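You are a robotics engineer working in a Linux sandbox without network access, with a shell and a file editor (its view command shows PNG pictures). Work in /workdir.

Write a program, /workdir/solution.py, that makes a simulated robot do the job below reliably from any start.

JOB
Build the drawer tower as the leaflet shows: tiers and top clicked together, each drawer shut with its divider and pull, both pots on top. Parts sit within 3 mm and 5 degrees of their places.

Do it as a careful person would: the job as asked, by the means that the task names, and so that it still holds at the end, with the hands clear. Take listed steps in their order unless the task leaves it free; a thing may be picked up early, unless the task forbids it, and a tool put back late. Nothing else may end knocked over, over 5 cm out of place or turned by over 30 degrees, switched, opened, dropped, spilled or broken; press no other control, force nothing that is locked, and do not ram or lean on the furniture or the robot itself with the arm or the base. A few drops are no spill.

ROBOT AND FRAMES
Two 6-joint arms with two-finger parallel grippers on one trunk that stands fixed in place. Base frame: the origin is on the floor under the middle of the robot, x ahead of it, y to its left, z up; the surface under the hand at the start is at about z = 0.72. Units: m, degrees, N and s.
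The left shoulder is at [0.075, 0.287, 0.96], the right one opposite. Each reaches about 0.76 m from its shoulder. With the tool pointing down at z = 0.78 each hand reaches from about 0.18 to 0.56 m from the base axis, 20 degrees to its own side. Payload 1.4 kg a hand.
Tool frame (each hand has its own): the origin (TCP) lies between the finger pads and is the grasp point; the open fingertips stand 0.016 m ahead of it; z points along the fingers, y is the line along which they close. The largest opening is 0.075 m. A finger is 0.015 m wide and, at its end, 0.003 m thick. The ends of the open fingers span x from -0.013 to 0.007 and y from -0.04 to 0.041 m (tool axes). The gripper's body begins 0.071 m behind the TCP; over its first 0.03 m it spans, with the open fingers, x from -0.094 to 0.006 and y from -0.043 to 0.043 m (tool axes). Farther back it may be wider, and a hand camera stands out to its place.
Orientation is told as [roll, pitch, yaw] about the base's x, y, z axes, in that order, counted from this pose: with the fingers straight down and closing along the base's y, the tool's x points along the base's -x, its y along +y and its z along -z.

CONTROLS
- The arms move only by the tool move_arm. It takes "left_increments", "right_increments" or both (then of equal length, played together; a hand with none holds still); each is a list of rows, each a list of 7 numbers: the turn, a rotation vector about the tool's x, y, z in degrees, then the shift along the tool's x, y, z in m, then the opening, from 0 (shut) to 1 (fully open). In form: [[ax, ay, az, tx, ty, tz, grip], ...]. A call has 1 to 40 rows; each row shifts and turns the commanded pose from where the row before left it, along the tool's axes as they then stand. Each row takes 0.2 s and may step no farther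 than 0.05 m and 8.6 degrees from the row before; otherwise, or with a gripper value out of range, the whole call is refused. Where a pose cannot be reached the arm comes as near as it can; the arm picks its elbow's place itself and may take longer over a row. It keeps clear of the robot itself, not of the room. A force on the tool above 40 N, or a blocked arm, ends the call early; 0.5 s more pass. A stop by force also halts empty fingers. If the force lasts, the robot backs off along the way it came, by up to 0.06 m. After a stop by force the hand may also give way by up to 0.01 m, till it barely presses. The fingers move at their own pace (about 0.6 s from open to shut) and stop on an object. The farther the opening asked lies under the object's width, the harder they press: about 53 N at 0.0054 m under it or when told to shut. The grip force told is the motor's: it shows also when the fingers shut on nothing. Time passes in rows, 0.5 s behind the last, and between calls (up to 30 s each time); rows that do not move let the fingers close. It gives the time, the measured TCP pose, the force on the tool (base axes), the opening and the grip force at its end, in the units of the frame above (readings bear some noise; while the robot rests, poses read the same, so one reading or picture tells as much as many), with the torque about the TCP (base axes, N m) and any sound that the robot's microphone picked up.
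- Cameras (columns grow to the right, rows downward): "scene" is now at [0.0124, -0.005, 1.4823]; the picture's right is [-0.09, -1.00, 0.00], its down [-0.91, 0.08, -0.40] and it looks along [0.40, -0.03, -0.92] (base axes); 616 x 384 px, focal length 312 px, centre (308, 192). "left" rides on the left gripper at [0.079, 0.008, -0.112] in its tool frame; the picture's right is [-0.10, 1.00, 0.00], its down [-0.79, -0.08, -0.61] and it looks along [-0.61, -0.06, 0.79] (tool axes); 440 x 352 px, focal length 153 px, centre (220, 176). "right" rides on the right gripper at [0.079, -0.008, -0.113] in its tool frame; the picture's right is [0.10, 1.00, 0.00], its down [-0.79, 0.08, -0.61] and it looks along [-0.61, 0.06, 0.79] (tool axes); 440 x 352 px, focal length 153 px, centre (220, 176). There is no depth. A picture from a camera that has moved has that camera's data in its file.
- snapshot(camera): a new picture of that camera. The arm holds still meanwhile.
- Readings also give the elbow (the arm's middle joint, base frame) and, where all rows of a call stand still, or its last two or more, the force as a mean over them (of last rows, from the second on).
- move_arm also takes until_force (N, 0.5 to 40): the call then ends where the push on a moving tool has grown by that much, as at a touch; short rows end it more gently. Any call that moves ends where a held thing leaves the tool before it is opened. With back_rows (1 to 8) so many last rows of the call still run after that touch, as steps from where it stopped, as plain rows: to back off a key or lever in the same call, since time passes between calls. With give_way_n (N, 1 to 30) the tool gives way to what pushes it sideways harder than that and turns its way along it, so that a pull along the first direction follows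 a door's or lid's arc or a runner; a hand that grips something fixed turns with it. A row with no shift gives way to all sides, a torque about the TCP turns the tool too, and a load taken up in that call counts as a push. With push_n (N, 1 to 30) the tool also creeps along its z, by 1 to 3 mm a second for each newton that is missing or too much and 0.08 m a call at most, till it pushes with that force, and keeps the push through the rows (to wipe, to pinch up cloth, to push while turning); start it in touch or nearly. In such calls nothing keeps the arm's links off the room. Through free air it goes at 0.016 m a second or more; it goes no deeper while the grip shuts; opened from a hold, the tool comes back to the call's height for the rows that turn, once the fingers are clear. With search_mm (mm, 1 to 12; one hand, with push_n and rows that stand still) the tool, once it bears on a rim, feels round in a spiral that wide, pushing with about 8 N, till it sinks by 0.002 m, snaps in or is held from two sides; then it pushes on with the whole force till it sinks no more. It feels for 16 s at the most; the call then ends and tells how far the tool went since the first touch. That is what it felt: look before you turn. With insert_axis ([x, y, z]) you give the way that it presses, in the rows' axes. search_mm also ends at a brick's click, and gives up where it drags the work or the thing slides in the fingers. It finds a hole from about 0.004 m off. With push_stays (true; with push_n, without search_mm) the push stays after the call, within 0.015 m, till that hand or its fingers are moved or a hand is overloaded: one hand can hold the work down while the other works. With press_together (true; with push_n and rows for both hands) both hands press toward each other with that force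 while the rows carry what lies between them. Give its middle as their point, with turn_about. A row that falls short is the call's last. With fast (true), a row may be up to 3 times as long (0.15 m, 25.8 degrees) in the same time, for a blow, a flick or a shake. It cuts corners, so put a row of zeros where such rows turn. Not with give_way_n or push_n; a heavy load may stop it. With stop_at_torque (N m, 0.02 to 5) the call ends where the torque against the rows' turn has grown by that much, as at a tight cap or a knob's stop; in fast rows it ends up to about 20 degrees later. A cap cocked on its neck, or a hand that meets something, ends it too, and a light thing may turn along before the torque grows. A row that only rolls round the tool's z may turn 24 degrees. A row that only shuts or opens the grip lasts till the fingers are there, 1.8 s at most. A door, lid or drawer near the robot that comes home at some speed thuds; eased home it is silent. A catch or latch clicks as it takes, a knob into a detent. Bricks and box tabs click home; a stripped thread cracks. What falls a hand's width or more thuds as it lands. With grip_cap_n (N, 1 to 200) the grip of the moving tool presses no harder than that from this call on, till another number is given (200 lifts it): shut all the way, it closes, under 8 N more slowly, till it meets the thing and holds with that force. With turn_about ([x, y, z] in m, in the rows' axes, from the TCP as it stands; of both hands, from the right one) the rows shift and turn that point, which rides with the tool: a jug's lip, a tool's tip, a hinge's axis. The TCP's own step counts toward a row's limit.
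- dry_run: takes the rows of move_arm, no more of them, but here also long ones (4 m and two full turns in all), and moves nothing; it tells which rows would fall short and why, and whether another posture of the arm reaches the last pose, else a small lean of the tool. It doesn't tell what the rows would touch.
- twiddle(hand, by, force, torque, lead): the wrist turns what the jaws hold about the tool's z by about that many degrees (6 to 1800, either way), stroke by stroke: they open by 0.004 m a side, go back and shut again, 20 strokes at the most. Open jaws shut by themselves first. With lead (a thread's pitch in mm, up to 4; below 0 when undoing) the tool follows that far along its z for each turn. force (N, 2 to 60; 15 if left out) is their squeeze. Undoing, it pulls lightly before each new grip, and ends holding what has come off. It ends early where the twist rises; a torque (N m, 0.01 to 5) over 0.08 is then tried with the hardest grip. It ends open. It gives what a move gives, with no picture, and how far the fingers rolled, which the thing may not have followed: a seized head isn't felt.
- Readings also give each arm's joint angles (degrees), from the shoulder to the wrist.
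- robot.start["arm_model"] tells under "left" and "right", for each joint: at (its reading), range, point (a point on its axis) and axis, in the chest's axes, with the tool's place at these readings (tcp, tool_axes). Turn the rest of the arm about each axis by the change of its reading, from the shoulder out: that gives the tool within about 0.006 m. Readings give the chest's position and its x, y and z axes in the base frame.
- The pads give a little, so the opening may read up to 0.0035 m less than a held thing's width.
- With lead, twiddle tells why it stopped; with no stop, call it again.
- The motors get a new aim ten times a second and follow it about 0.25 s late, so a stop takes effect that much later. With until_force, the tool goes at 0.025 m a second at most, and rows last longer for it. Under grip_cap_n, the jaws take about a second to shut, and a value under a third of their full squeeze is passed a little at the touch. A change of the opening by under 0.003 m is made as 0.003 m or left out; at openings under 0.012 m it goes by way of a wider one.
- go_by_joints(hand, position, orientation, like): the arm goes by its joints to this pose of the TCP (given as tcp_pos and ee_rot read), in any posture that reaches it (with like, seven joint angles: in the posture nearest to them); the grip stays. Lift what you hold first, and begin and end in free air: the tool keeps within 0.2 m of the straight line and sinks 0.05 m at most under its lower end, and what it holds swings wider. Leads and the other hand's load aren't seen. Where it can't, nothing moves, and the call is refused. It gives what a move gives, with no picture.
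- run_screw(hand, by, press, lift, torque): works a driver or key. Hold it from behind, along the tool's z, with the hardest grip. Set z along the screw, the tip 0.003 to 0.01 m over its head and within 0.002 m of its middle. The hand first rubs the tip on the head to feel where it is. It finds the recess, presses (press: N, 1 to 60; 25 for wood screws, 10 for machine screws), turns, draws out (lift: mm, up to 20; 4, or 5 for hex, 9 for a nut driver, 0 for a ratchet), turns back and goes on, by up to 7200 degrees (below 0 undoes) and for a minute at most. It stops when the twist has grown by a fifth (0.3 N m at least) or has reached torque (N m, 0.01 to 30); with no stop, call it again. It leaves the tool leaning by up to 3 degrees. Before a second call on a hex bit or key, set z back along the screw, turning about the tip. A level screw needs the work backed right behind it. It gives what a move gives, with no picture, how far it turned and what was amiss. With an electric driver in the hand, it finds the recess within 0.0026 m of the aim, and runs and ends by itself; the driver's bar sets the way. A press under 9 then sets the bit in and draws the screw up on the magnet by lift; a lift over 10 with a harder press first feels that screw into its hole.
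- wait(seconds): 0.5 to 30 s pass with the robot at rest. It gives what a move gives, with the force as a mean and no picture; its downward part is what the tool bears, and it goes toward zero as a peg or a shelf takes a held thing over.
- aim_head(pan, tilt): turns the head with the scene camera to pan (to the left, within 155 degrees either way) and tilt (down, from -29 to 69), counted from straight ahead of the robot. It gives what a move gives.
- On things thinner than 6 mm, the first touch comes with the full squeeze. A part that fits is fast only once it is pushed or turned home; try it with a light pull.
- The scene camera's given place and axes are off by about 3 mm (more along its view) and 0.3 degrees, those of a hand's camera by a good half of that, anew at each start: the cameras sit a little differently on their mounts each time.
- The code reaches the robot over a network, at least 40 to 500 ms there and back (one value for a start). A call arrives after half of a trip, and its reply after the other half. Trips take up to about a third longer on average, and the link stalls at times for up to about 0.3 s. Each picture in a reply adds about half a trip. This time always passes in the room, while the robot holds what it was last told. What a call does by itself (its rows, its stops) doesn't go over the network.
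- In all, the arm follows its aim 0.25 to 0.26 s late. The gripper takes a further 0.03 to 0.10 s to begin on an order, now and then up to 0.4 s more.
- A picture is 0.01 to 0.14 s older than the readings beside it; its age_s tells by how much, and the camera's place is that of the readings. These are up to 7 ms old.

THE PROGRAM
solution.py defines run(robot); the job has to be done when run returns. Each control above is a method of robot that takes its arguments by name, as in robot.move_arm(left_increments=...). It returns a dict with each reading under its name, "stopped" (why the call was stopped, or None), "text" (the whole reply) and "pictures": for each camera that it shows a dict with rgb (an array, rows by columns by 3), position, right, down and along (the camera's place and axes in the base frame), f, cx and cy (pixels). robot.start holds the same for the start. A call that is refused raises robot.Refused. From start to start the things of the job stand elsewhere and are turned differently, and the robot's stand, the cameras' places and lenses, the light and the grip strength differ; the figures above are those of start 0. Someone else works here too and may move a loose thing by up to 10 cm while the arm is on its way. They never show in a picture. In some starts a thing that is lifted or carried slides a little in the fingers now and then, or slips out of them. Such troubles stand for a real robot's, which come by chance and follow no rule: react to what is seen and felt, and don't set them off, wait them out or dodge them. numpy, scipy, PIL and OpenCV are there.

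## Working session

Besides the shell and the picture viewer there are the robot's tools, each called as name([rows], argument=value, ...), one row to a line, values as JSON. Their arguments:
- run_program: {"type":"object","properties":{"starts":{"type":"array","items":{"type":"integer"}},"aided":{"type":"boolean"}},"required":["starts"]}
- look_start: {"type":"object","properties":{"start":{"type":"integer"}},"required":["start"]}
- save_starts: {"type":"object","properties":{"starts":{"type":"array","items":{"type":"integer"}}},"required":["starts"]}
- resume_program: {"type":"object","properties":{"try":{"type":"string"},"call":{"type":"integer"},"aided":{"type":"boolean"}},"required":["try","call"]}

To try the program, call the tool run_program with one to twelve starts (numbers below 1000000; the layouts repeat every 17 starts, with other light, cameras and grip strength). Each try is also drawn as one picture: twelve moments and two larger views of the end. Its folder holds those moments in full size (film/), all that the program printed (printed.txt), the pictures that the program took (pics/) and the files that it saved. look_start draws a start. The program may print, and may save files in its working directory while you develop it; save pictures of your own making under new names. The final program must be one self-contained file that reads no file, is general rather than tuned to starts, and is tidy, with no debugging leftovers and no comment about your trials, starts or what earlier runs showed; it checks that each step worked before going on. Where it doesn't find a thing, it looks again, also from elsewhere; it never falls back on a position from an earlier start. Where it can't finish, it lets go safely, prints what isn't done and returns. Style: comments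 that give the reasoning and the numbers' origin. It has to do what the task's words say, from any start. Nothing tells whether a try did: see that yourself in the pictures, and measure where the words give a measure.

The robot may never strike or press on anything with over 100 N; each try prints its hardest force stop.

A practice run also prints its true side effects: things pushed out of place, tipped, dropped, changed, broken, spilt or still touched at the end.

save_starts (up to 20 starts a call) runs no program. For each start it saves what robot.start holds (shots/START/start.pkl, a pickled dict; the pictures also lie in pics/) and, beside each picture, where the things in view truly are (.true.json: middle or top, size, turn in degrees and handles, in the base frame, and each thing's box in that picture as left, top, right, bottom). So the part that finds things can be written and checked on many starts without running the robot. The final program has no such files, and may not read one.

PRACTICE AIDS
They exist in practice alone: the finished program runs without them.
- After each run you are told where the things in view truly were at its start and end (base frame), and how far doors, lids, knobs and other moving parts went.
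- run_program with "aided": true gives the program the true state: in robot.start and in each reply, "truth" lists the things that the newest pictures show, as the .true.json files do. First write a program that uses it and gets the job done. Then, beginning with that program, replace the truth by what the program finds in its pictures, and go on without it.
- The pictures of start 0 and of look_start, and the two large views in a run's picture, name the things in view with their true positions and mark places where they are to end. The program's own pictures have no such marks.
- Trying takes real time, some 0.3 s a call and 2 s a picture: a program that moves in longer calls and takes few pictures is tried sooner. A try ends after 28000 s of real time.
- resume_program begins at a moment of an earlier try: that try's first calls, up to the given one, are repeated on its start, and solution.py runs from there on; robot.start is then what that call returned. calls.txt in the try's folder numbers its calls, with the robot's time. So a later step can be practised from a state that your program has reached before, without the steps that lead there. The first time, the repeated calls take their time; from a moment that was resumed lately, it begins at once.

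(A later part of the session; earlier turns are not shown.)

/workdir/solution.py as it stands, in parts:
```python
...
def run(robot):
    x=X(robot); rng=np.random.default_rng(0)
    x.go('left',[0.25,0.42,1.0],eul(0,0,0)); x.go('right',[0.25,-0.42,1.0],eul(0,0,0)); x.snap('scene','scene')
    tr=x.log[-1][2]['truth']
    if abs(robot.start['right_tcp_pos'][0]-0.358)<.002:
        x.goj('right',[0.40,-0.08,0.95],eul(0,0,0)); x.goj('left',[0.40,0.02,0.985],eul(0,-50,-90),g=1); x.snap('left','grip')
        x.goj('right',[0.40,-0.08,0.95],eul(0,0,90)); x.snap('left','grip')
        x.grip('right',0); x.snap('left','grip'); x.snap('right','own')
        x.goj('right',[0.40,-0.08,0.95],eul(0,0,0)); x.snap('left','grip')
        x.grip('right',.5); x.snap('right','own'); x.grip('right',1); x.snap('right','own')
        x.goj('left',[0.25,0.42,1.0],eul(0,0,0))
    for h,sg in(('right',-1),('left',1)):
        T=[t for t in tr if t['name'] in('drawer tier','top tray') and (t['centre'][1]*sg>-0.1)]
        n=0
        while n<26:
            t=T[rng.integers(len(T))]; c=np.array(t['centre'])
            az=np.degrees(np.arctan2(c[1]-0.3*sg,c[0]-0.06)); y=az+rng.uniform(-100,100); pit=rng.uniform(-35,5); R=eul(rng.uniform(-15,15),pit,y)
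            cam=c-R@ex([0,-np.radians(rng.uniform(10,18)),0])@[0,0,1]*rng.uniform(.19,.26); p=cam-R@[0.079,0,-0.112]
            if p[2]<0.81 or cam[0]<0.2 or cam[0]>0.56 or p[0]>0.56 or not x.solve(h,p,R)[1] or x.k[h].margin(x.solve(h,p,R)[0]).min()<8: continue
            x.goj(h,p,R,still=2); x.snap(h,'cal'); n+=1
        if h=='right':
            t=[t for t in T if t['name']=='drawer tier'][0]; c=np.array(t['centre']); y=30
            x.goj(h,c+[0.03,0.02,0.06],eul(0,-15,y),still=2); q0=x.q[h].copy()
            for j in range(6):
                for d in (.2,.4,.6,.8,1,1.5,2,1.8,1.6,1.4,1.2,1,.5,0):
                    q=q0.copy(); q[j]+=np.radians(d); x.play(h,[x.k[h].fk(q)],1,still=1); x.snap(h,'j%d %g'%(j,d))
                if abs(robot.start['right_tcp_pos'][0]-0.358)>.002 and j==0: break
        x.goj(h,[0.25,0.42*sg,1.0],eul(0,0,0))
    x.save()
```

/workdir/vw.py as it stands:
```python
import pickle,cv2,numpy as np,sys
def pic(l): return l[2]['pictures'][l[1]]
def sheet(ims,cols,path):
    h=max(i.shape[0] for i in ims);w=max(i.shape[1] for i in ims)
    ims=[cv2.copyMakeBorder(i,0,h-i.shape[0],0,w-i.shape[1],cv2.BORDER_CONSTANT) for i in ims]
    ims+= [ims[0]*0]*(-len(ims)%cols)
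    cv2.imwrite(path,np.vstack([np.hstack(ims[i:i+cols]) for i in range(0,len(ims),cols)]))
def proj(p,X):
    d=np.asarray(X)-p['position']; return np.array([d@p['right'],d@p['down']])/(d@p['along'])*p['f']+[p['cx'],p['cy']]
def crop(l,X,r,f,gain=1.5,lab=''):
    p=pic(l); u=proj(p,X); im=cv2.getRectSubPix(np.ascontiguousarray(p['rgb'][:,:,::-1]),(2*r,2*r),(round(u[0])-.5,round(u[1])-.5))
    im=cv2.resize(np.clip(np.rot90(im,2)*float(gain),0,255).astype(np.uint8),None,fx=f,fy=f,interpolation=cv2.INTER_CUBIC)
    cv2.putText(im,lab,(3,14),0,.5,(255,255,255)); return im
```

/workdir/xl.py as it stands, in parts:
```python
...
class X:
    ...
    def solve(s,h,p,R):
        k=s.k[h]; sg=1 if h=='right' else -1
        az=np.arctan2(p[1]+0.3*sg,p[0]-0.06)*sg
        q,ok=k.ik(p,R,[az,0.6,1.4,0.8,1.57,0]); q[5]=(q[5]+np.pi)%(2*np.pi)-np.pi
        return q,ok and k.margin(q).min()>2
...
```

View /workdir/v/a.png

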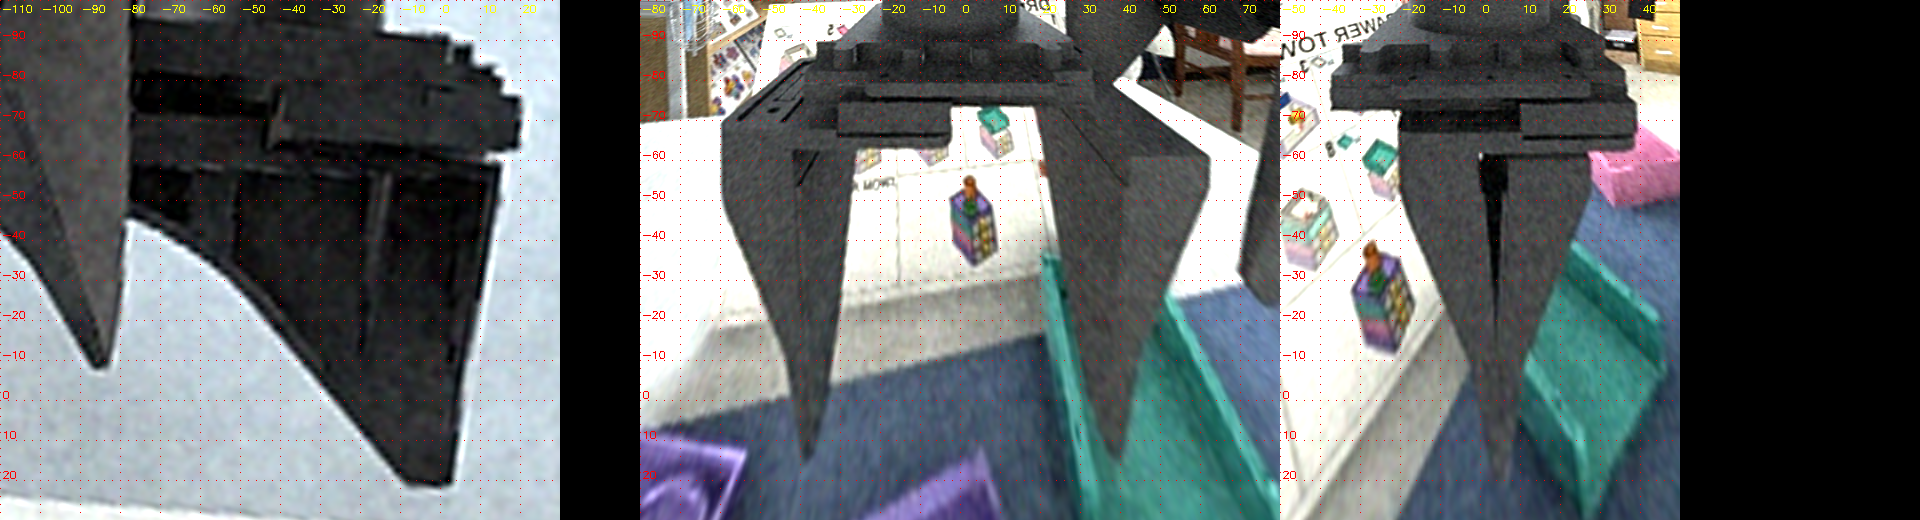

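```bash
cd /workdir
mkdir -p src; cat > src/10_geometry.py <<'E'
import itertools

import cv2
import numpy as np
from scipy.spatial import ConvexHull
from scipy.spatial.transform import Rotation

MM = 1e-3
DEG = np.pi / 180


# ---------------------------------------------------------------------------------------------
# Poses are 4 x 4 matrices. A small motion is (shift, turn) in base axes, about the pose's origin.
# ---------------------------------------------------------------------------------------------

def turn(vector):
    return cv2.Rodrigues(np.asarray(vector, float))[0]


def turn_of(matrix):
    return Rotation.from_matrix(matrix).as_rotvec()


def pose(position=(0, 0, 0), axes=None):
    T = np.eye(4)
    T[:3, 3] = position
    if axes is not None:
        T[:3, :3] = axes
    return T


def upright(x, y, z, yaw=0.0):
    return pose((x, y, z), turn((0, 0, yaw)))


def inverse(T):
    return pose(-T[:3, :3].T @ T[:3, 3], T[:3, :3].T)


def moved(T, motion):
    return pose(T[:3, 3] + motion[:3], turn(motion[3:]) @ T[:3, :3])


def lifted(T, height):
    return pose(T[:3, 3] + (0, 0, height), T[:3, :3])


def motion_to(goal, T):
    return np.r_[goal[:3, 3] - T[:3, 3], turn_of(goal[:3, :3] @ T[:3, :3].T)]


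def carry(T, points):
    return points @ T[:3, :3].T + T[:3, 3]


def yaw_of(T):
    return np.arctan2(T[1, 0] - T[0, 1], T[0, 0] + T[1, 1])


def tilt_of(T):
    return np.arccos(np.clip(T[2, 2], -1, 1))


def wrapped(angle):
    return (angle + np.pi) % (2 * np.pi) - np.pi


def unit(v):
    return v / np.maximum(np.linalg.norm(v, axis=-1, keepdims=True), 1e-12)


def squared_up(matrix):
    """The rotation nearest to a matrix of rounded readings."""
    U, _, V = np.linalg.svd(matrix)
    return U @ V


def skew(v):
    return np.array([[0, -v[2], v[1]], [v[2], 0, -v[0]], [-v[1], v[0], 0]])


E
cat > src/20_shapes.py <<'E'
# ---------------------------------------------------------------------------------------------
# Shapes, in mm. A part's origin is the middle of its underside, its front is -y. The sizes were
# measured on close-up pictures of the parts from several sides.
# ---------------------------------------------------------------------------------------------

def box(x0, x1, y0, y1, z0, z1):
    return np.array(list(itertools.product((x0, x1), (y0, y1), (z0, z1))), float)


def both_sides(*boxes):
    return list(boxes) + [(-b[1], -b[0]) + b[2:] for b in boxes]


def square_frame(x, y, inner, outer, z0, z1):
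    return [(x - outer, x - inner, y - outer, y + outer, z0, z1), (x + inner, x + outer, y - outer, y + outer, z0, z1),
            (x - inner, x + inner, y - outer, y - inner, z0, z1), (x - inner, x + inner, y + inner, y + outer, z0, z1)]


def circle(radius, z, count, x=0.0, y=0.0):
    angles = np.arange(count) * 2 * np.pi / count
    return np.c_[x + radius * np.cos(angles), y + radius * np.sin(angles), np.full(count, z)]


class Solid:
    """A union of convex lumps, each given by its corners: hides what is behind it, and collides."""

    def __init__(self, lumps):
        self.lumps = [np.asarray(lump, float) * MM for lump in lumps]
        faces = [np.unique(ConvexHull(lump).equations.round(7), axis=0) for lump in self.lumps]
        most = max(map(len, faces))
        self.planes = np.array([np.resize(f, (most, 4)) for f in faces])
        corners = np.vstack(self.lumps)
        self.low, self.high = corners.min(0), corners.max(0)
        self.middle = (self.low + self.high) / 2
        self.radius = np.linalg.norm(corners - self.middle, axis=1).max()

    def distance(self, points):
        """How far each point lies outside (never more than the true distance)."""
        return (self.planes[..., :3] @ points.T + self.planes[..., 3:]).max(1).min(0)

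    def hit(self, origin, rays):
        """For unit rays: how far the first face is (inf for a miss), and its normal."""
        normals = self.planes[..., :3]
        height = normals @ origin + self.planes[..., 3]
        slope = normals @ rays.T
        with np.errstate(divide='ignore', invalid='ignore'):
            depth = -height[..., None] / slope
        entering = np.where(slope < 0, depth, -np.inf)
        near = entering.max(1)
        near[(near > np.where(slope >= 0, depth, np.inf).min(1)) | (near < 0)] = np.inf
        lump, index = near.argmin(0), np.arange(len(rays))
        return near[lump, index], normals[lump, entering[lump, :, index].argmax(1)]

    def skin(self, spacing):
        """Points along the lumps' edges and across their faces."""
        points = []
        for lump in self.lumps:
            for face in ConvexHull(lump).simplices:
                for a, b in itertools.combinations(lump[face], 2):
                    points.append(np.linspace(a, b, int(np.linalg.norm(b - a) / spacing) + 2))
        points = np.vstack(points)
        return points[np.unique((points / spacing * 1.5).round(), axis=0, return_index=True)[1]]


class Shape(Solid):
    """A solid with points along its outer edges, each with the normals of the two faces that meet
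    there and the radius to which the edge is rounded."""

    def __init__(self, boxes, spacing, rounding=0.0, rims=(), lumps=(), posts=()):
        super().__init__([box(*b[:6]) for b in boxes] + list(lumps))
        edges = []
        limits = np.array([b[:6] for b in boxes], float).reshape(-1, 3, 2)
        for b, axis, i, j in itertools.product(range(len(boxes)), range(3), (0, 1), (0, 1)):
            u, v = [k for k in range(3) if k != axis]
            first, second = np.eye(3)[u] * (2 * i - 1), np.eye(3)[v] * (2 * j - 1)
            low, high = limits[b, axis]
            count = max(1, int((high - low) / spacing))
            points = np.zeros((count, 3))
            points[:, axis] = low + (high - low) * (np.arange(count) + 0.5) / count
            points[:, u], points[:, v] = limits[b, u, i], limits[b, v, j]
            # An edge of one box is an edge of the whole only where no other box adjoins it.
            for offset in (first - second, second - first, first + second):
                probe = (points + 0.05 * offset)[:, None]
                points = points[~((probe > limits[..., 0]) & (probe < limits[..., 1])).all(2).any(1)]
            radius = boxes[b][6] if len(boxes[b]) > 6 else rounding
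            edges += [np.r_[p, first, second, radius] for p in points]
        for x, y, z, radius, outward, up in rims:
            for d in circle(1, 0, int(2 * np.pi * radius / spacing)):
                edges.append(np.r_[d * radius + (x, y, z), d * outward, 0, 0, up, rounding])
        # A cylinder's outline is that of a square post with its four edges rounded all the way.
        for radius, height in posts:
            for a, b, z in itertools.product((-1, 1), (-1, 1), np.arange(spacing, height - 1, spacing)):
                edges.append(np.r_[a * radius, b * radius, z, a, 0, 0, 0, b, 0, radius])
        edges = np.array(edges)
        self.points, self.rounding = edges[:, :3] * MM, edges[:, 9] * MM
        self.first, self.second = edges[:, 3:6], edges[:, 6:9]
        self.outline = self.skin(8 * MM)


TIER = Shape(both_sides((43, 52, -62, 62, 9, 45)) + [(-52, 52, -62, 62, 0, 9), (-43, 43, 58, 62, 9, 45)], 3, 0.3,
             lumps=[box(x - 2, x + 2, y - 2, y + 2, 45, 50) for x in (-47.5, 47.5) for y in (-45, 55)])
DRAWER = Shape(both_sides((39.4, 42.4, -59.4, 59.4, 3, 35), (11, 39.4, -59.4, -56.4, 3, 35),
                          (35.4, 39.4, 7, 10, 3, 32), (35.4, 39.4, 14, 17, 3, 32))
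               + [(-42.4, 42.4, -59.4, 59.4, 0, 3), (-39.4, 39.4, 56.4, 59.4, 3, 35), (-11, 11, -59.4, -56.4, 3, 15.5)],
               3, 0.3)
TRAY = Shape(both_sides((49, 52, -62, 62, 9, 21)) + square_frame(20, -28, 20.6, 22.8, 9, 15)
             + [(-52, 52, -62, 62, 0, 9), (-49, 49, -62, -59, 9, 21), (-49, 49, 59, 62, 9, 21)], 3, 0.3,
             rims=[(-20, 28, 15, 22.7, -1, 1), (-20, 28, 15, 24.9, 1, 1)])
PULL = Shape([(-8, 8, -12, 2, 0, 18.5, 1.5), (-15, 15, 2, 5, 0, 19.5), (-10.5, 10.5, 5, 9, 0, 19.5),
              (-15, 15, 9, 12, 0, 19.5)], 1.3, 0.7)
DIVIDER = Shape([(-39, 39, -1.5, 1.5, 0, 30)], 1.5, 0.3)
POT = Shape(square_frame(0, 0, 17, 20, 3, 34) + [(-20, 20, -20, 20, 0, 3)], 2, 0.3)
CUP = Shape([], 2, 0.3, rims=[(0, 0, 60, 22, 1, 1), (0, 0, 60, 19, -1, 1), (0, 0, 0, 22, 1, -1)], posts=[(22, 60)],
            lumps=[np.vstack([circle(22, 0, 16), circle(22, 60, 16)])])
HOLDER = Shape([(-30, 30, -7, -2, 0, 9), (-30, 30, 2, 7, 0, 9)], 3)


def finger_slice(z, back, thickness):
    return [(x, y, z) for x in (back, 7) for y in (0, thickness)]


# The gripper in its tool frame: a finger (its pad at y = 0) is a blade that widens and thickens
# toward its root. Behind the fingers come their slide, the motor, and the camera on its stalk.
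FINGER_SLICES = [finger_slice(16, -8.5, 3), finger_slice(-12, -33, 8.5), finger_slice(-40, -60, 19),
                 finger_slice(-50, -94, 23), finger_slice(-71, -94, 23)]
FINGERS = {side: Solid([np.array(a + b) * (1, side, 1) for a, b in zip(FINGER_SLICES, FINGER_SLICES[1:])])
           for side in (-1, 1)}
PALM = Solid([box(-94, 7, -43, 43, -101, -63), box(-80, -8, -36, 36, -215, -101)])
STALK = Solid([box(64, 100, -24, 24, -135, -98), box(-8, 70, -12, 12, -150, -115)])


E
cat > src/30_vision.py <<'E'
# ---------------------------------------------------------------------------------------------
# Vision: the edges of the known shapes are laid over the edges in the pictures.
# ---------------------------------------------------------------------------------------------

# Each colour as (ln red/green, ln blue/green), which shading leaves alone.
COLOURS = {'board': (-0.18, 0.25), 'purple': (0.12, 0.54), 'pink': (0.55, 0.31), 'teal': (-0.72, -0.05),
           'yellow': (0.12, -1.05), 'blue': (-0.60, 0.58), 'orange': (0.70, -0.90), 'green': (-1.10, -1.00),
           'grey': (-0.03, 0.00), 'wood': (0.20, -0.38)}
EDGE_NOISE = 0.5  # px; several times the grain's effect, as neighbouring points share their errors


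def sigmoid(x):
    return 1 / (1 + np.exp(-np.clip(x, -30, 30)))


def lookup(image, pixels, method=cv2.INTER_LINEAR):
    shape = pixels.shape[:-1]
    pixels = pixels.reshape(-1, shape[-1], 2).astype(np.float32)
    values = cv2.remap(image, pixels, None, method, borderMode=cv2.BORDER_REPLICATE)
    return values.reshape(shape + image.shape[2:])


class Node:
    """A pose to be fitted, with what is known of it beforehand: its spread along and about its own
    axes, either in the base frame or against the node that carries it."""

    def __init__(self, T, spread_mm, spread_deg, carrier=None):
        self.pose, self.carrier = T.copy(), carrier
        self.prior = T.copy() if carrier is None else inverse(carrier.pose) @ T
        self.spread = np.r_[np.ones(3) * spread_mm * MM, np.ones(3) * spread_deg * DEG]


class Body(Node):
    """Parts that move as one, each with its pose in the body."""

    def __init__(self, T, members, spread_mm, spread_deg, carrier=None):
        super().__init__(T, spread_mm, spread_deg, carrier)
        self.members = members
        self.support = {}


class View:
    """A picture whose camera is mounted on a node, together with solids that hide parts of it."""

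    def __init__(self, picture, node, mount, screens=()):
        self.rgb = np.asarray(picture['rgb'], np.float32)
        self.f, self.centre = picture['f'], np.array([picture['cx'], picture['cy']]) - 0.5
        self.node, self.mount, self.screens = node, mount, list(screens)
        smooth = cv2.GaussianBlur(self.rgb, (0, 0), 0.7)
        logs = np.log(smooth + 4)
        chroma = np.dstack([logs[..., 0] - logs[..., 1], logs[..., 2] - logs[..., 1]])
        # The board is the commonest dull blue; it tells the colour cast and the exposure.
        cast, level = np.zeros(2, np.float32), 48.0
        for width in (0.16, 0.10, 0.08):
            on_board = np.linalg.norm(chroma - cast - COLOURS['board'], axis=2) < width
            if on_board.mean() > 0.03:
                cast = (np.median(chroma[on_board], 0) - COLOURS['board']).clip(-0.08, 0.08).astype(np.float32)
                level = np.median(smooth[on_board, 1])
        chroma -= cast
        # Gloss bleaches a colour, so it may lie anywhere on a stretch of its line from grey.
        odds = {}
        for name, colour in COLOURS.items():
            colour = np.float32(colour)
            least, most = (1, 1) if name in ('grey', 'wood') else (0.8, 1.2) if name == 'board' else (0.65, 2)
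            along = np.clip(chroma @ colour / (colour @ colour), least, most)
            miss = ((chroma - along[..., None] * colour) ** 2).sum(2)
            odds[name] = 1 / (miss + 0.004) ** 3
        total = sum(odds.values())
        self.share = {name: value / total for name, value in odds.items()}
        self.brightness = smooth[..., 1] / level
        self.share['grey'] *= sigmoid((self.brightness - 0.8) * 12)  # the gripper is grey too, but dark
        self.slopes = [cv2.Sobel(smooth, -1, *order) / 8 for order in ((1, 0), (0, 1))]

    @property
    def camera(self):
        return self.node.pose @ self.mount

    def project(self, points):
        local = carry(inverse(self.camera), points)
        return local[..., :2] / np.maximum(local[..., 2:], 1e-3) * self.f + self.centre

    def rays(self, pixels):
        pixels = np.asarray(pixels, float)
        return unit(np.c_[(pixels - self.centre) / self.f, np.ones(len(pixels))]) @ self.camera[:3, :3].T

    def on_level(self, pixel, z):
        ray, origin = self.rays([pixel])[0], self.camera[:3, 3]
        return origin + ray * (z - origin[2]) / min(ray[2], -1e-3)

    def inside(self, pixels, border=4):
        return ((pixels > border) & (pixels < np.array(self.rgb.shape[1::-1]) - 1 - border)).all(-1)

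    def first_hits(self, pixels, solids):
        """Per pixel: the depth, the index among solids and the normal of the nearest surface."""
        rays, origin = self.rays(pixels), self.camera[:3, 3]
        depth, owner, normal = np.full(len(rays), np.inf), np.full(len(rays), -1), np.zeros((len(rays), 3))
        for index, (solid, T, _) in enumerate(solids):
            offset = carry(T, solid.middle) - origin
            near = np.flatnonzero(offset @ offset - (rays @ offset).clip(0) ** 2 < solid.radius ** 2)
            if len(near):
                d, n = solid.hit(carry(inverse(T), origin), rays[near] @ T[:3, :3])
                closer = d < depth[near]
                near = near[closer]
                depth[near], owner[near], normal[near] = d[closer], index, n[closer] @ T[:3, :3].T
        return depth, owner, normal


class Edges:
    """The edge points of one body that one view should show."""

    def __init__(self, view, body, scenery, stride=1):
        self.view, self.body = view, body
        eye = carry(inverse(body.pose), view.camera[:3, 3])
        columns = []
        for index, (part, T) in enumerate(body.members):
            shape, R = part.shape, T[:3, :3]
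            first, second = shape.first[::stride] @ R.T, shape.second[::stride] @ R.T
            radius = shape.rounding[::stride, None]
            axis = carry(T, shape.points[::stride]) - radius * (first + second)
            sight = unit(eye - axis)
            a, b = (first * sight).sum(1, keepdims=True), (second * sight).sum(1, keepdims=True)
            # With one face turned away the edge is an outline, which touches the rounding at a
            # tangent; with both in sight it is a crease, seen at the rounding's middle.
            outline = a * b < 0
            outward = unit(np.where(outline, np.abs(b) * first + np.abs(a) * second, first + second))
            keep = (np.maximum(a, b) > 0.02)[:, 0] & (outline[:, 0] | (radius[:, 0] < 1 * MM))
            columns.append([c[keep] for c in (axis + radius * outward, np.cross(first, second), outward,
                                              outline[:, 0], np.full(len(a), index))])
        self.points, self.tangents, outward, self.outline, self.member = map(np.concatenate, zip(*columns))
        pixels, self.normals, stretch = self.drawn()
        world = carry(body.pose, self.points)
        side = ((view.project(carry(body.pose, self.points + 1e-4 * outward)) - pixels) * self.normals).sum(1)
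        self.tangents[side < 0] *= -1  # so that each normal in the picture points away from the part
        self.normals[side < 0] *= -1
        reach = np.linalg.norm(world - view.camera[:3, 3], axis=1)
        ahead = (world - view.camera[:3, 3]) @ view.camera[:3, 2] > 0.02
        keep = view.inside(pixels) & ahead & (stretch * reach / view.f > 0.3)
        self.select(keep)
        pixels, reach = pixels[keep], reach[keep]

        solids = [(part.shape, body.pose @ T, part.colour) for part, T in body.members] + list(scenery)
        solids += [(solid, node.pose @ T, None) for solid, node, T in view.screens]
        across = np.array([-2.0, -0.8, 0.8, 2.0])
        probes = np.concatenate([pixels[None] + across[:, None, None] * self.normals, pixels[None]])
        depth, owner, normal = view.first_hits(probes.reshape(-1, 2), solids)
        depth, owner, normal = depth.reshape(5, -1), owner.reshape(5, -1), normal.reshape(5, -1, 3)
        colours = np.array([colour or 'unknown' for _, _, colour in solids] + ['none'])[owner]
        # Shapes that are not being fitted may lie a little elsewhere, so keep well off their borders.
        foreign = (owner >= len(body.members)) & (depth < reach - 3 * MM)
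        seen = (depth[4] > reach - 2.5 * MM) & ~foreign.any(0)
        own = np.array([part.colour for part, _ in body.members])[self.member]
        self.border = self.outline & (colours[2] != own) & (colours[3] != own) & (colours[1] == own)
        alike = lambda i, j: (owner[i] == owner[j]) & (np.linalg.norm(normal[i] - normal[j], axis=1) < 0.6)
        self.alone = alike(0, 1) & alike(2, 3)
        self.select(seen)

    def select(self, keep):
        for name in ('points', 'tangents', 'normals', 'outline', 'member', 'border', 'alone'):
            if hasattr(self, name):
                setattr(self, name, getattr(self, name)[keep])

    def drawn(self):
        """Where the points fall in the picture, the edges' normals there, and px per m along them."""
        pixels = self.view.project(carry(self.body.pose, self.points))
        along = self.view.project(carry(self.body.pose, self.points + 1e-4 * self.tangents)) - pixels
        return pixels, unit(along)[:, ::-1] * (1, -1), np.linalg.norm(along, axis=1) / 1e-4

    def own_share(self, pixels):
        """How much the pixels (one row of them per point) have their part's colour."""
        share = np.zeros(pixels.shape[:-1], np.float32)
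        for index, (part, _) in enumerate(self.body.members):
            rows = self.member == index
            if rows.any():
                share[rows] = lookup(self.view.share[part.colour], pixels[rows])
        return share

    def scores(self, poses):
        """How well the picture bears out each of many poses of the body, from 0 to about 1."""
        if len(self.points) < 4:
            return np.zeros(len(poses))
        points = np.einsum('kij,nj->nki', poses[:, :3, :3], self.points) + poses[:, :3, 3]
        pixels, step = self.view.project(points), 1.5 * self.normals[:, None]
        slope = sum(lookup(s, pixels) * self.normals[:, None, k, None] for k, s in enumerate(self.view.slopes))
        strength = np.minimum(np.linalg.norm(slope, axis=2) / 8, 1)
        within = self.own_share(pixels - step)
        contrast = (within - self.own_share(pixels + step))[self.border].sum(0) / max(self.border.sum(), 10)
        return 0.6 * contrast + 0.5 * (strength * within).mean(0)

    def measure(self, reach):
        """Finds each point's edge within reach pixels, as the steepest step in colour."""
        self.found = np.zeros((0, 2))
        self.weights = np.zeros(0)
        if not len(self.points):
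            return
        pixels, self.normals, _ = self.drawn()
        offsets = np.arange(-reach - 0.75, reach + 0.76, 0.25)
        line = pixels[:, None] + offsets[:, None] * self.normals[:, None]
        along = (self.normals[:, ::-1] * (-1, 1))[:, None]
        profile = sum(lookup(self.view.rgb, line + k * along, cv2.INTER_CUBIC) for k in (-1, 0, 1)) / 3
        steep = np.linalg.norm(profile[:, 4:] - profile[:, :-4], axis=2)
        offsets, line = offsets[3:-3], line[:, 3:-3]
        before, peak, after = steep[:, :-2], steep[:, 1:-1], steep[:, 2:]
        step = 1.5 * self.normals[:, None]
        within, without = self.own_share(line - step), self.own_share(line + step)
        fitting = np.where(self.border[:, None], within * (1.25 - without), np.maximum(within, without)) + 0.02
        merit = (peak > before) * (peak >= after) * np.minimum(peak, 30) * fitting * np.exp(-1.2 * (offsets / reach) ** 2)
        best = np.arange(len(pixels)), merit.argmax(1)
        a, b, c = before[best], peak[best], after[best]
        offset = offsets[best[1]] + 0.125 * (a - c) / np.minimum(a - 2 * b + c, -1e-6)
        self.found = pixels + offset[:, None] * self.normals
        self.weights = (merit[best] > 0) * np.clip((b - 5) / 15, 0, 1) * np.minimum(2 * fitting[best], 1)
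        # A thin wall's edges could be taken for each other, so wide searches use the borders alone.
        self.weights *= np.where(self.border, 1, 0.4 if reach < 2 else 0.03) * np.where(self.alone, 1, 0.4)

    def misses(self):
        """The points' misses in px, and their change with a motion of the body and of the camera's node."""
        view = self.view
        world = carry(self.body.pose, self.points)
        local = carry(inverse(view.camera), world)
        miss = ((view.project(world) - self.found) * self.normals).sum(1)
        pull = np.c_[self.normals, -(self.normals * local[:, :2]).sum(1) / local[:, 2]] * view.f / local[:, 2:]
        pull = pull @ view.camera[:3, :3].T
        return (miss, np.c_[pull, np.cross(world - self.body.pose[:3, 3], pull)],
                -np.c_[pull, np.cross(world - view.node.pose[:3, 3], pull)])


def scenery_for(body, bodies, scenery):
    return [(part.shape, other.pose @ T, part.colour) for other in bodies if other is not body
            for part, T in other.members] + list(scenery)


def fit(views, bodies, scenery=(), reaches=(3, 2, 1.5, 1)):
    """Moves the bodies and the cameras until the drawn edges lie on the seen ones. Each node is left
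    with its covariance, each body with its parts' support: (border points in sight, share found)."""
    nodes = list(dict.fromkeys([view.node for view in views] + list(bodies)
                               + [body.carrier for body in bodies if body.carrier]))
    slot = {node: np.arange(6) + 6 * i for i, node in enumerate(nodes)}
    for stage, reach in enumerate(reaches):
        if stage in (0, len(reaches) - 2):
            sets = [Edges(view, body, scenery_for(body, bodies, scenery)) for view in views for body in bodies]
            sets = [edges for edges in sets if len(edges.points)]
        for edges in sets:
            edges.measure(reach)
        for softness in (0.6, 0.3, 0.25):
            H, g = np.zeros((6 * len(nodes),) * 2), np.zeros(6 * len(nodes))

            def add(index, J, miss, weights):
                H[np.ix_(index, index)] += J.T @ (J * weights[:, None])
                g[index] += J.T @ (miss * weights)

            for edges in sets:
                miss, by_body, by_camera = edges.misses()
                weights = edges.weights / (1 + (miss / (softness * reach)) ** 2) / EDGE_NOISE ** 2
                add(np.r_[slot[edges.body], slot[edges.view.node]], np.c_[by_body, by_camera], miss, weights)
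            for node in nodes:
                prior = node.prior if node.carrier is None else node.carrier.pose @ node.prior
                own_axes = np.kron(np.eye(2), prior[:3, :3].T)
                index, J = slot[node], own_axes
                if node.carrier:
                    lever = np.eye(6)
                    lever[:3, 3:] = -skew(node.pose[:3, 3] - node.carrier.pose[:3, 3])
                    index, J = np.r_[index, slot[node.carrier]], np.c_[J, -own_axes @ lever]
                add(index, J, own_axes @ motion_to(node.pose, prior), node.spread ** -2.0)
            step = -np.linalg.solve(H, g)
            for node in nodes:
                node.pose = moved(node.pose, step[slot[node]])
    covariance = np.linalg.inv(H)
    for node in nodes:
        node.covariance = covariance[np.ix_(slot[node], slot[node])]
    for body in bodies:
        for index, (part, _) in enumerate(body.members):
            hits = [((np.abs(e.misses()[0]) < 0.6) & (e.weights > 0.1))[e.border & (e.member == index)]
                    for e in sets if e.body is body]
            hits = np.concatenate(hits + [[]])
            body.support[part] = len(hits), hits.sum() / max(len(hits), 1)
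    return sets


def search(view, body, scenery, radius, turns, centre=None):
    """Tries a body that stands on a level surface at a grid of places and turns about the vertical.
    Returns (score, pose) of the best place for each turn, the best first."""
    centre = body.pose if centre is None else centre
    pitch = 1.5 * np.linalg.norm(centre[:3, 3] - view.camera[:3, 3]) / view.f
    axis = np.arange(-int(radius / pitch), int(radius / pitch) + 1) * pitch
    shifts = np.array([(x, y, 0) for x in axis for y in axis if np.hypot(x, y) <= radius])
    stride = max(1, sum(len(part.shape.points) for part, _ in body.members) // 220)
    results, kept, drawn_at = [], body.pose, np.inf
    for angle in turns:
        body.pose = moved(centre, np.r_[0, 0, 0, 0, 0, angle])
        if abs(angle - drawn_at) > 9 * DEG:
            edges, drawn_at = Edges(view, body, scenery, stride), angle
        poses = np.repeat(body.pose[None], len(shifts), 0)
        poses[:, :3, 3] += shifts
        scores = edges.scores(poses)
        results.append((scores.max(), poses[scores.argmax()]))
    body.pose = kept
    return sorted(results, key=lambda result: -result[0])


E
cat > build.py <<'E'
import glob,sys
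src=''.join(open(f).read() for f in sorted(glob.glob('/workdir/src/*.py'))).rstrip()+'\n'
open('/workdir/core.py','w').write(src)
if 'final' in sys.argv: open('/workdir/solution.py','w').write(src)
E
cat > dv.py <<'E'
"""dev helpers on top of core"""
from core import *
import pickle,time
from vw import sheet,pic
np.set_printoptions(precision=2,suppress=True,linewidth=170)
class P:
    def __init__(s,shape,colour,T): s.shape,s.colour,s.pose=shape,colour,T
def truth_parts(tr):
    out=[];tiers=sorted([t for t in tr if t['name']=='drawer tier'],key=lambda t:t['centre'][1])
    M={'small drawer':(DRAWER,'grey'),'top tray':(TRAY,'purple'),'drawer pull':(PULL,'yellow'),'drawer divider':(DIVIDER,'blue'),'pen cup':(CUP,'orange'),'clip pot':(POT,'green')}
    for t in tr:
        if t['name']=='drawer tier': sh,c=TIER,['purple','teal','pink'][tiers.index(t)]
        elif t['name'] in M: sh,c=M[t['name']]
        else: continue
        out.append(P(sh,c,upright(*t['centre'][:2],0.726,t['yaw']*DEG)))
    return out
def campose(p): return pose(p['position'],squared_up(np.array([p['right'],p['down'],p['along']]).T))
def toolpose(r,h): return pose(r[h+'_tcp_pos'],Rotation.from_euler('xyz',r[h+'_ee_rot'],degrees=True).as_matrix()@np.diag([-1.,1,-1]))
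def screens(node,w): return [(PALM,node,np.eye(4))]+[(FINGERS[s],node,pose((0,s*w/2,0))) for s in(-1,1)]
def overlay(view,sets,f=3,gain=1.4,crop=True,flip=True):
    im=cv2.resize(np.clip(view.rgb[:,:,::-1]*gain,0,255).astype(np.uint8),None,fx=f,fy=f,interpolation=cv2.INTER_CUBIC); U=[]
    for e in sets:
        if e.view is not view: continue
        u=e.drawn()[0]; m=e.misses()[0]; U.append(u)
        for (x,y),b,w,mm in zip(((u+.5)*f-.5).round().astype(int),e.border,e.weights,m):
            im[max(y,0):y+1+(f>2)*b,max(x,0):x+1+(f>2)*b]=(0,0,255) if w<.03 or abs(mm)>.6 else (0,255,0) if b else (255,255,0)
    if crop and U:
        U=np.vstack(U); lo=np.maximum((U.min(0)-8)*f,0).astype(int); hi=((U.max(0)+8)*f).astype(int); im=im[lo[1]:hi[1],lo[0]:hi[0]]
    return np.ascontiguousarray(np.rot90(im,2)) if flip else im
E
python3 build.py; cat > c1.py <<'E'
from dv import *
out={}
for s in (0,3,7):
    L=pickle.load(open(f'runs/007_start{s}/log.pkl','rb')); st=pickle.load(open(f'shots/{s}/start.pkl','rb'))
    parts=truth_parts(L[0][2]['truth']); ims=[]; rec=[]
    for l in L:
        if l[0]!='cal' and l[0][0]!='j': continue
        h=l[1]; mount=inverse(toolpose(st,h))@campose(st['pictures'][h]); T=campose(pic(l))@inverse(mount)
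        t0=time.time(); node=Node(T,6,4); v=View(pic(l),node,mount,screens(node,.075)); t1=time.time()
        big=[p for p in parts if p.shape in(TIER,TRAY,DRAWER) and v.inside(v.project(p.pose[:3,3]),10) and np.linalg.norm(p.pose[:3,3]-v.camera[:3,3])<.36]
        allb=Body(np.eye(4),[(p,p.pose) for p in big],1e-3,1e-3); near=min(big,key=lambda p:np.linalg.norm(p.pose[:3,3]-T[:3,3]))
        g=Body(near.pose,[(p,inverse(near.pose)@p.pose) for p in big],1e-3,1e-3)
        sc,best=search(v,g,[],.03,np.arange(-8,8.1,2)*DEG)[0]; t2=time.time()
        node.pose=near.pose@inverse(best)@node.pose
        rest=[(p.shape,p.pose,p.colour) for p in parts if p not in big]
        fit([v],[g],rest,(6,4,3))
        bodies=[Body(p.pose,[(p,np.eye(4))],(.4,.4,.1),(.03,.03,.3)) for p in big]
        sets=fit([v],bodies,rest); t3=time.time()
        sup=[b.support[b.members[0][0]] for b in bodies]; q=sum(a*b for a,b in sup)/sum(a for a,b in sup)
        rec.append(dict(tag=l[0],h=h,read=T,true=node.pose,q=np.array(l[3][h+'_joint angles']),qc=l[4][h],sup=q,cov=node.covariance))
        if l[0]=='cal' and s==3 and len(rec)%5==0: ims.append(overlay(v,sets,1.5 and 2,crop=False)[200:]); print(h,'%.2f %.2f'%(sc,q),len(big),motion_to(node.pose,T)/np.r_[[MM]*3,[DEG]*3],'%.2f %.2f %.2f'%(t1-t0,t2-t1,t3-t2))
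    out[s]=rec; print(s,np.array([r['sup'] for r in rec if r['tag']=='cal']))
    if ims: sheet(ims[:2]+ims[-2:],2,'v/a.png')
pickle.dump(out,open('c1.pkl','wb'))
E
time python3 c1.py
```

```text
0 [0.83 0.79 0.9  0.9  0.95 0.9  0.82 0.78 0.83 0.89 0.85 0.9  0.98 0.93 0.95 0.97 0.93 0.92 0.89 0.96 0.83 0.89 0.86 0.94 0.89 0.96 0.95 0.84 0.96 0.85 0.97 0.97 0.98
 0.99 0.94 0.96 0.98 0.84 0.97 0.86 0.96 0.94 0.99 0.94 0.88 0.98 0.98 0.96 0.98 0.95 0.98 1.  ]
right 0.74 0.96 1 [-3.61 -1.91 -2.09  0.62  1.1  -0.18] 0.07 0.20 0.04
right 0.63 0.84 2 [-2.4  -7.43 -5.1  -1.19  0.98  0.17] 0.07 0.15 0.05
right 0.74 0.80 3 [-3.52 -6.49 -3.24 -0.16  1.09 -0.23] 0.06 0.14 0.09
right 0.78 0.97 1 [-1.64  2.71 -0.37  0.59  1.13 -0.25] 0.06 0.13 0.04
right 0.60 0.88 3 [-2.4  -7.57 -3.63 -0.11  1.28 -0.15] 0.06 0.18 0.08
left 0.67 0.94 3 [-0.56  0.26 -2.   -1.15 -0.79  4.39] 0.06 0.20 0.08
left 0.82 0.92 2 [-3.85  1.97 -2.94 -0.01  0.58  4.36] 0.06 0.14 0.06
left 0.84 0.88 3 [-2.8  -0.2   0.49  0.01  1.13  4.51] 0.06 0.13 0.08
left 0.85 0.90 2 [-4.71 -0.81  0.9  -0.91  1.01  4.34] 0.07 0.15 0.06
left 0.81 0.95 2 [-5.11  3.1  -0.7   0.7   1.69  3.92] 0.07 0.12 0.05
3 [0.86 0.84 0.95 0.78 0.96 0.83 0.97 0.95 0.95 0.84 0.86 0.91 0.86 0.94 0.8  0.85 0.93 0.93 0.91 0.97 0.89 0.86 0.91 0.87 0.88 0.92 0.9  0.94 0.91 0.91 0.94 0.96 0.86
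 0.98 0.93 0.92 0.95 0.92 0.95 0.93 0.88 0.93 0.85 0.98 0.97 0.9  0.97 0.9  0.93 0.94 0.95 0.93]
7 [0.76 0.61 0.98 0.68 0.66 0.78 0.68 0.94 0.94 0.8  0.93 0.93 0.76 0.65 0.93 0.67 0.88 0.84 0.93 0.49 0.77 0.93 0.76 0.83 0.89 0.99 0.67 0.95 0.98 0.78 0.57 0.89 0.53
 0.98 0.96 0.97 0.98 0.93 0.9  0.74 0.96 0.97 0.74 0.8  0.78 0.93 0.81 0.85 0.98 0.87 0.93 0.48]
real	1m18.702s
user	1m19.062s
sys	0m0.676s
```

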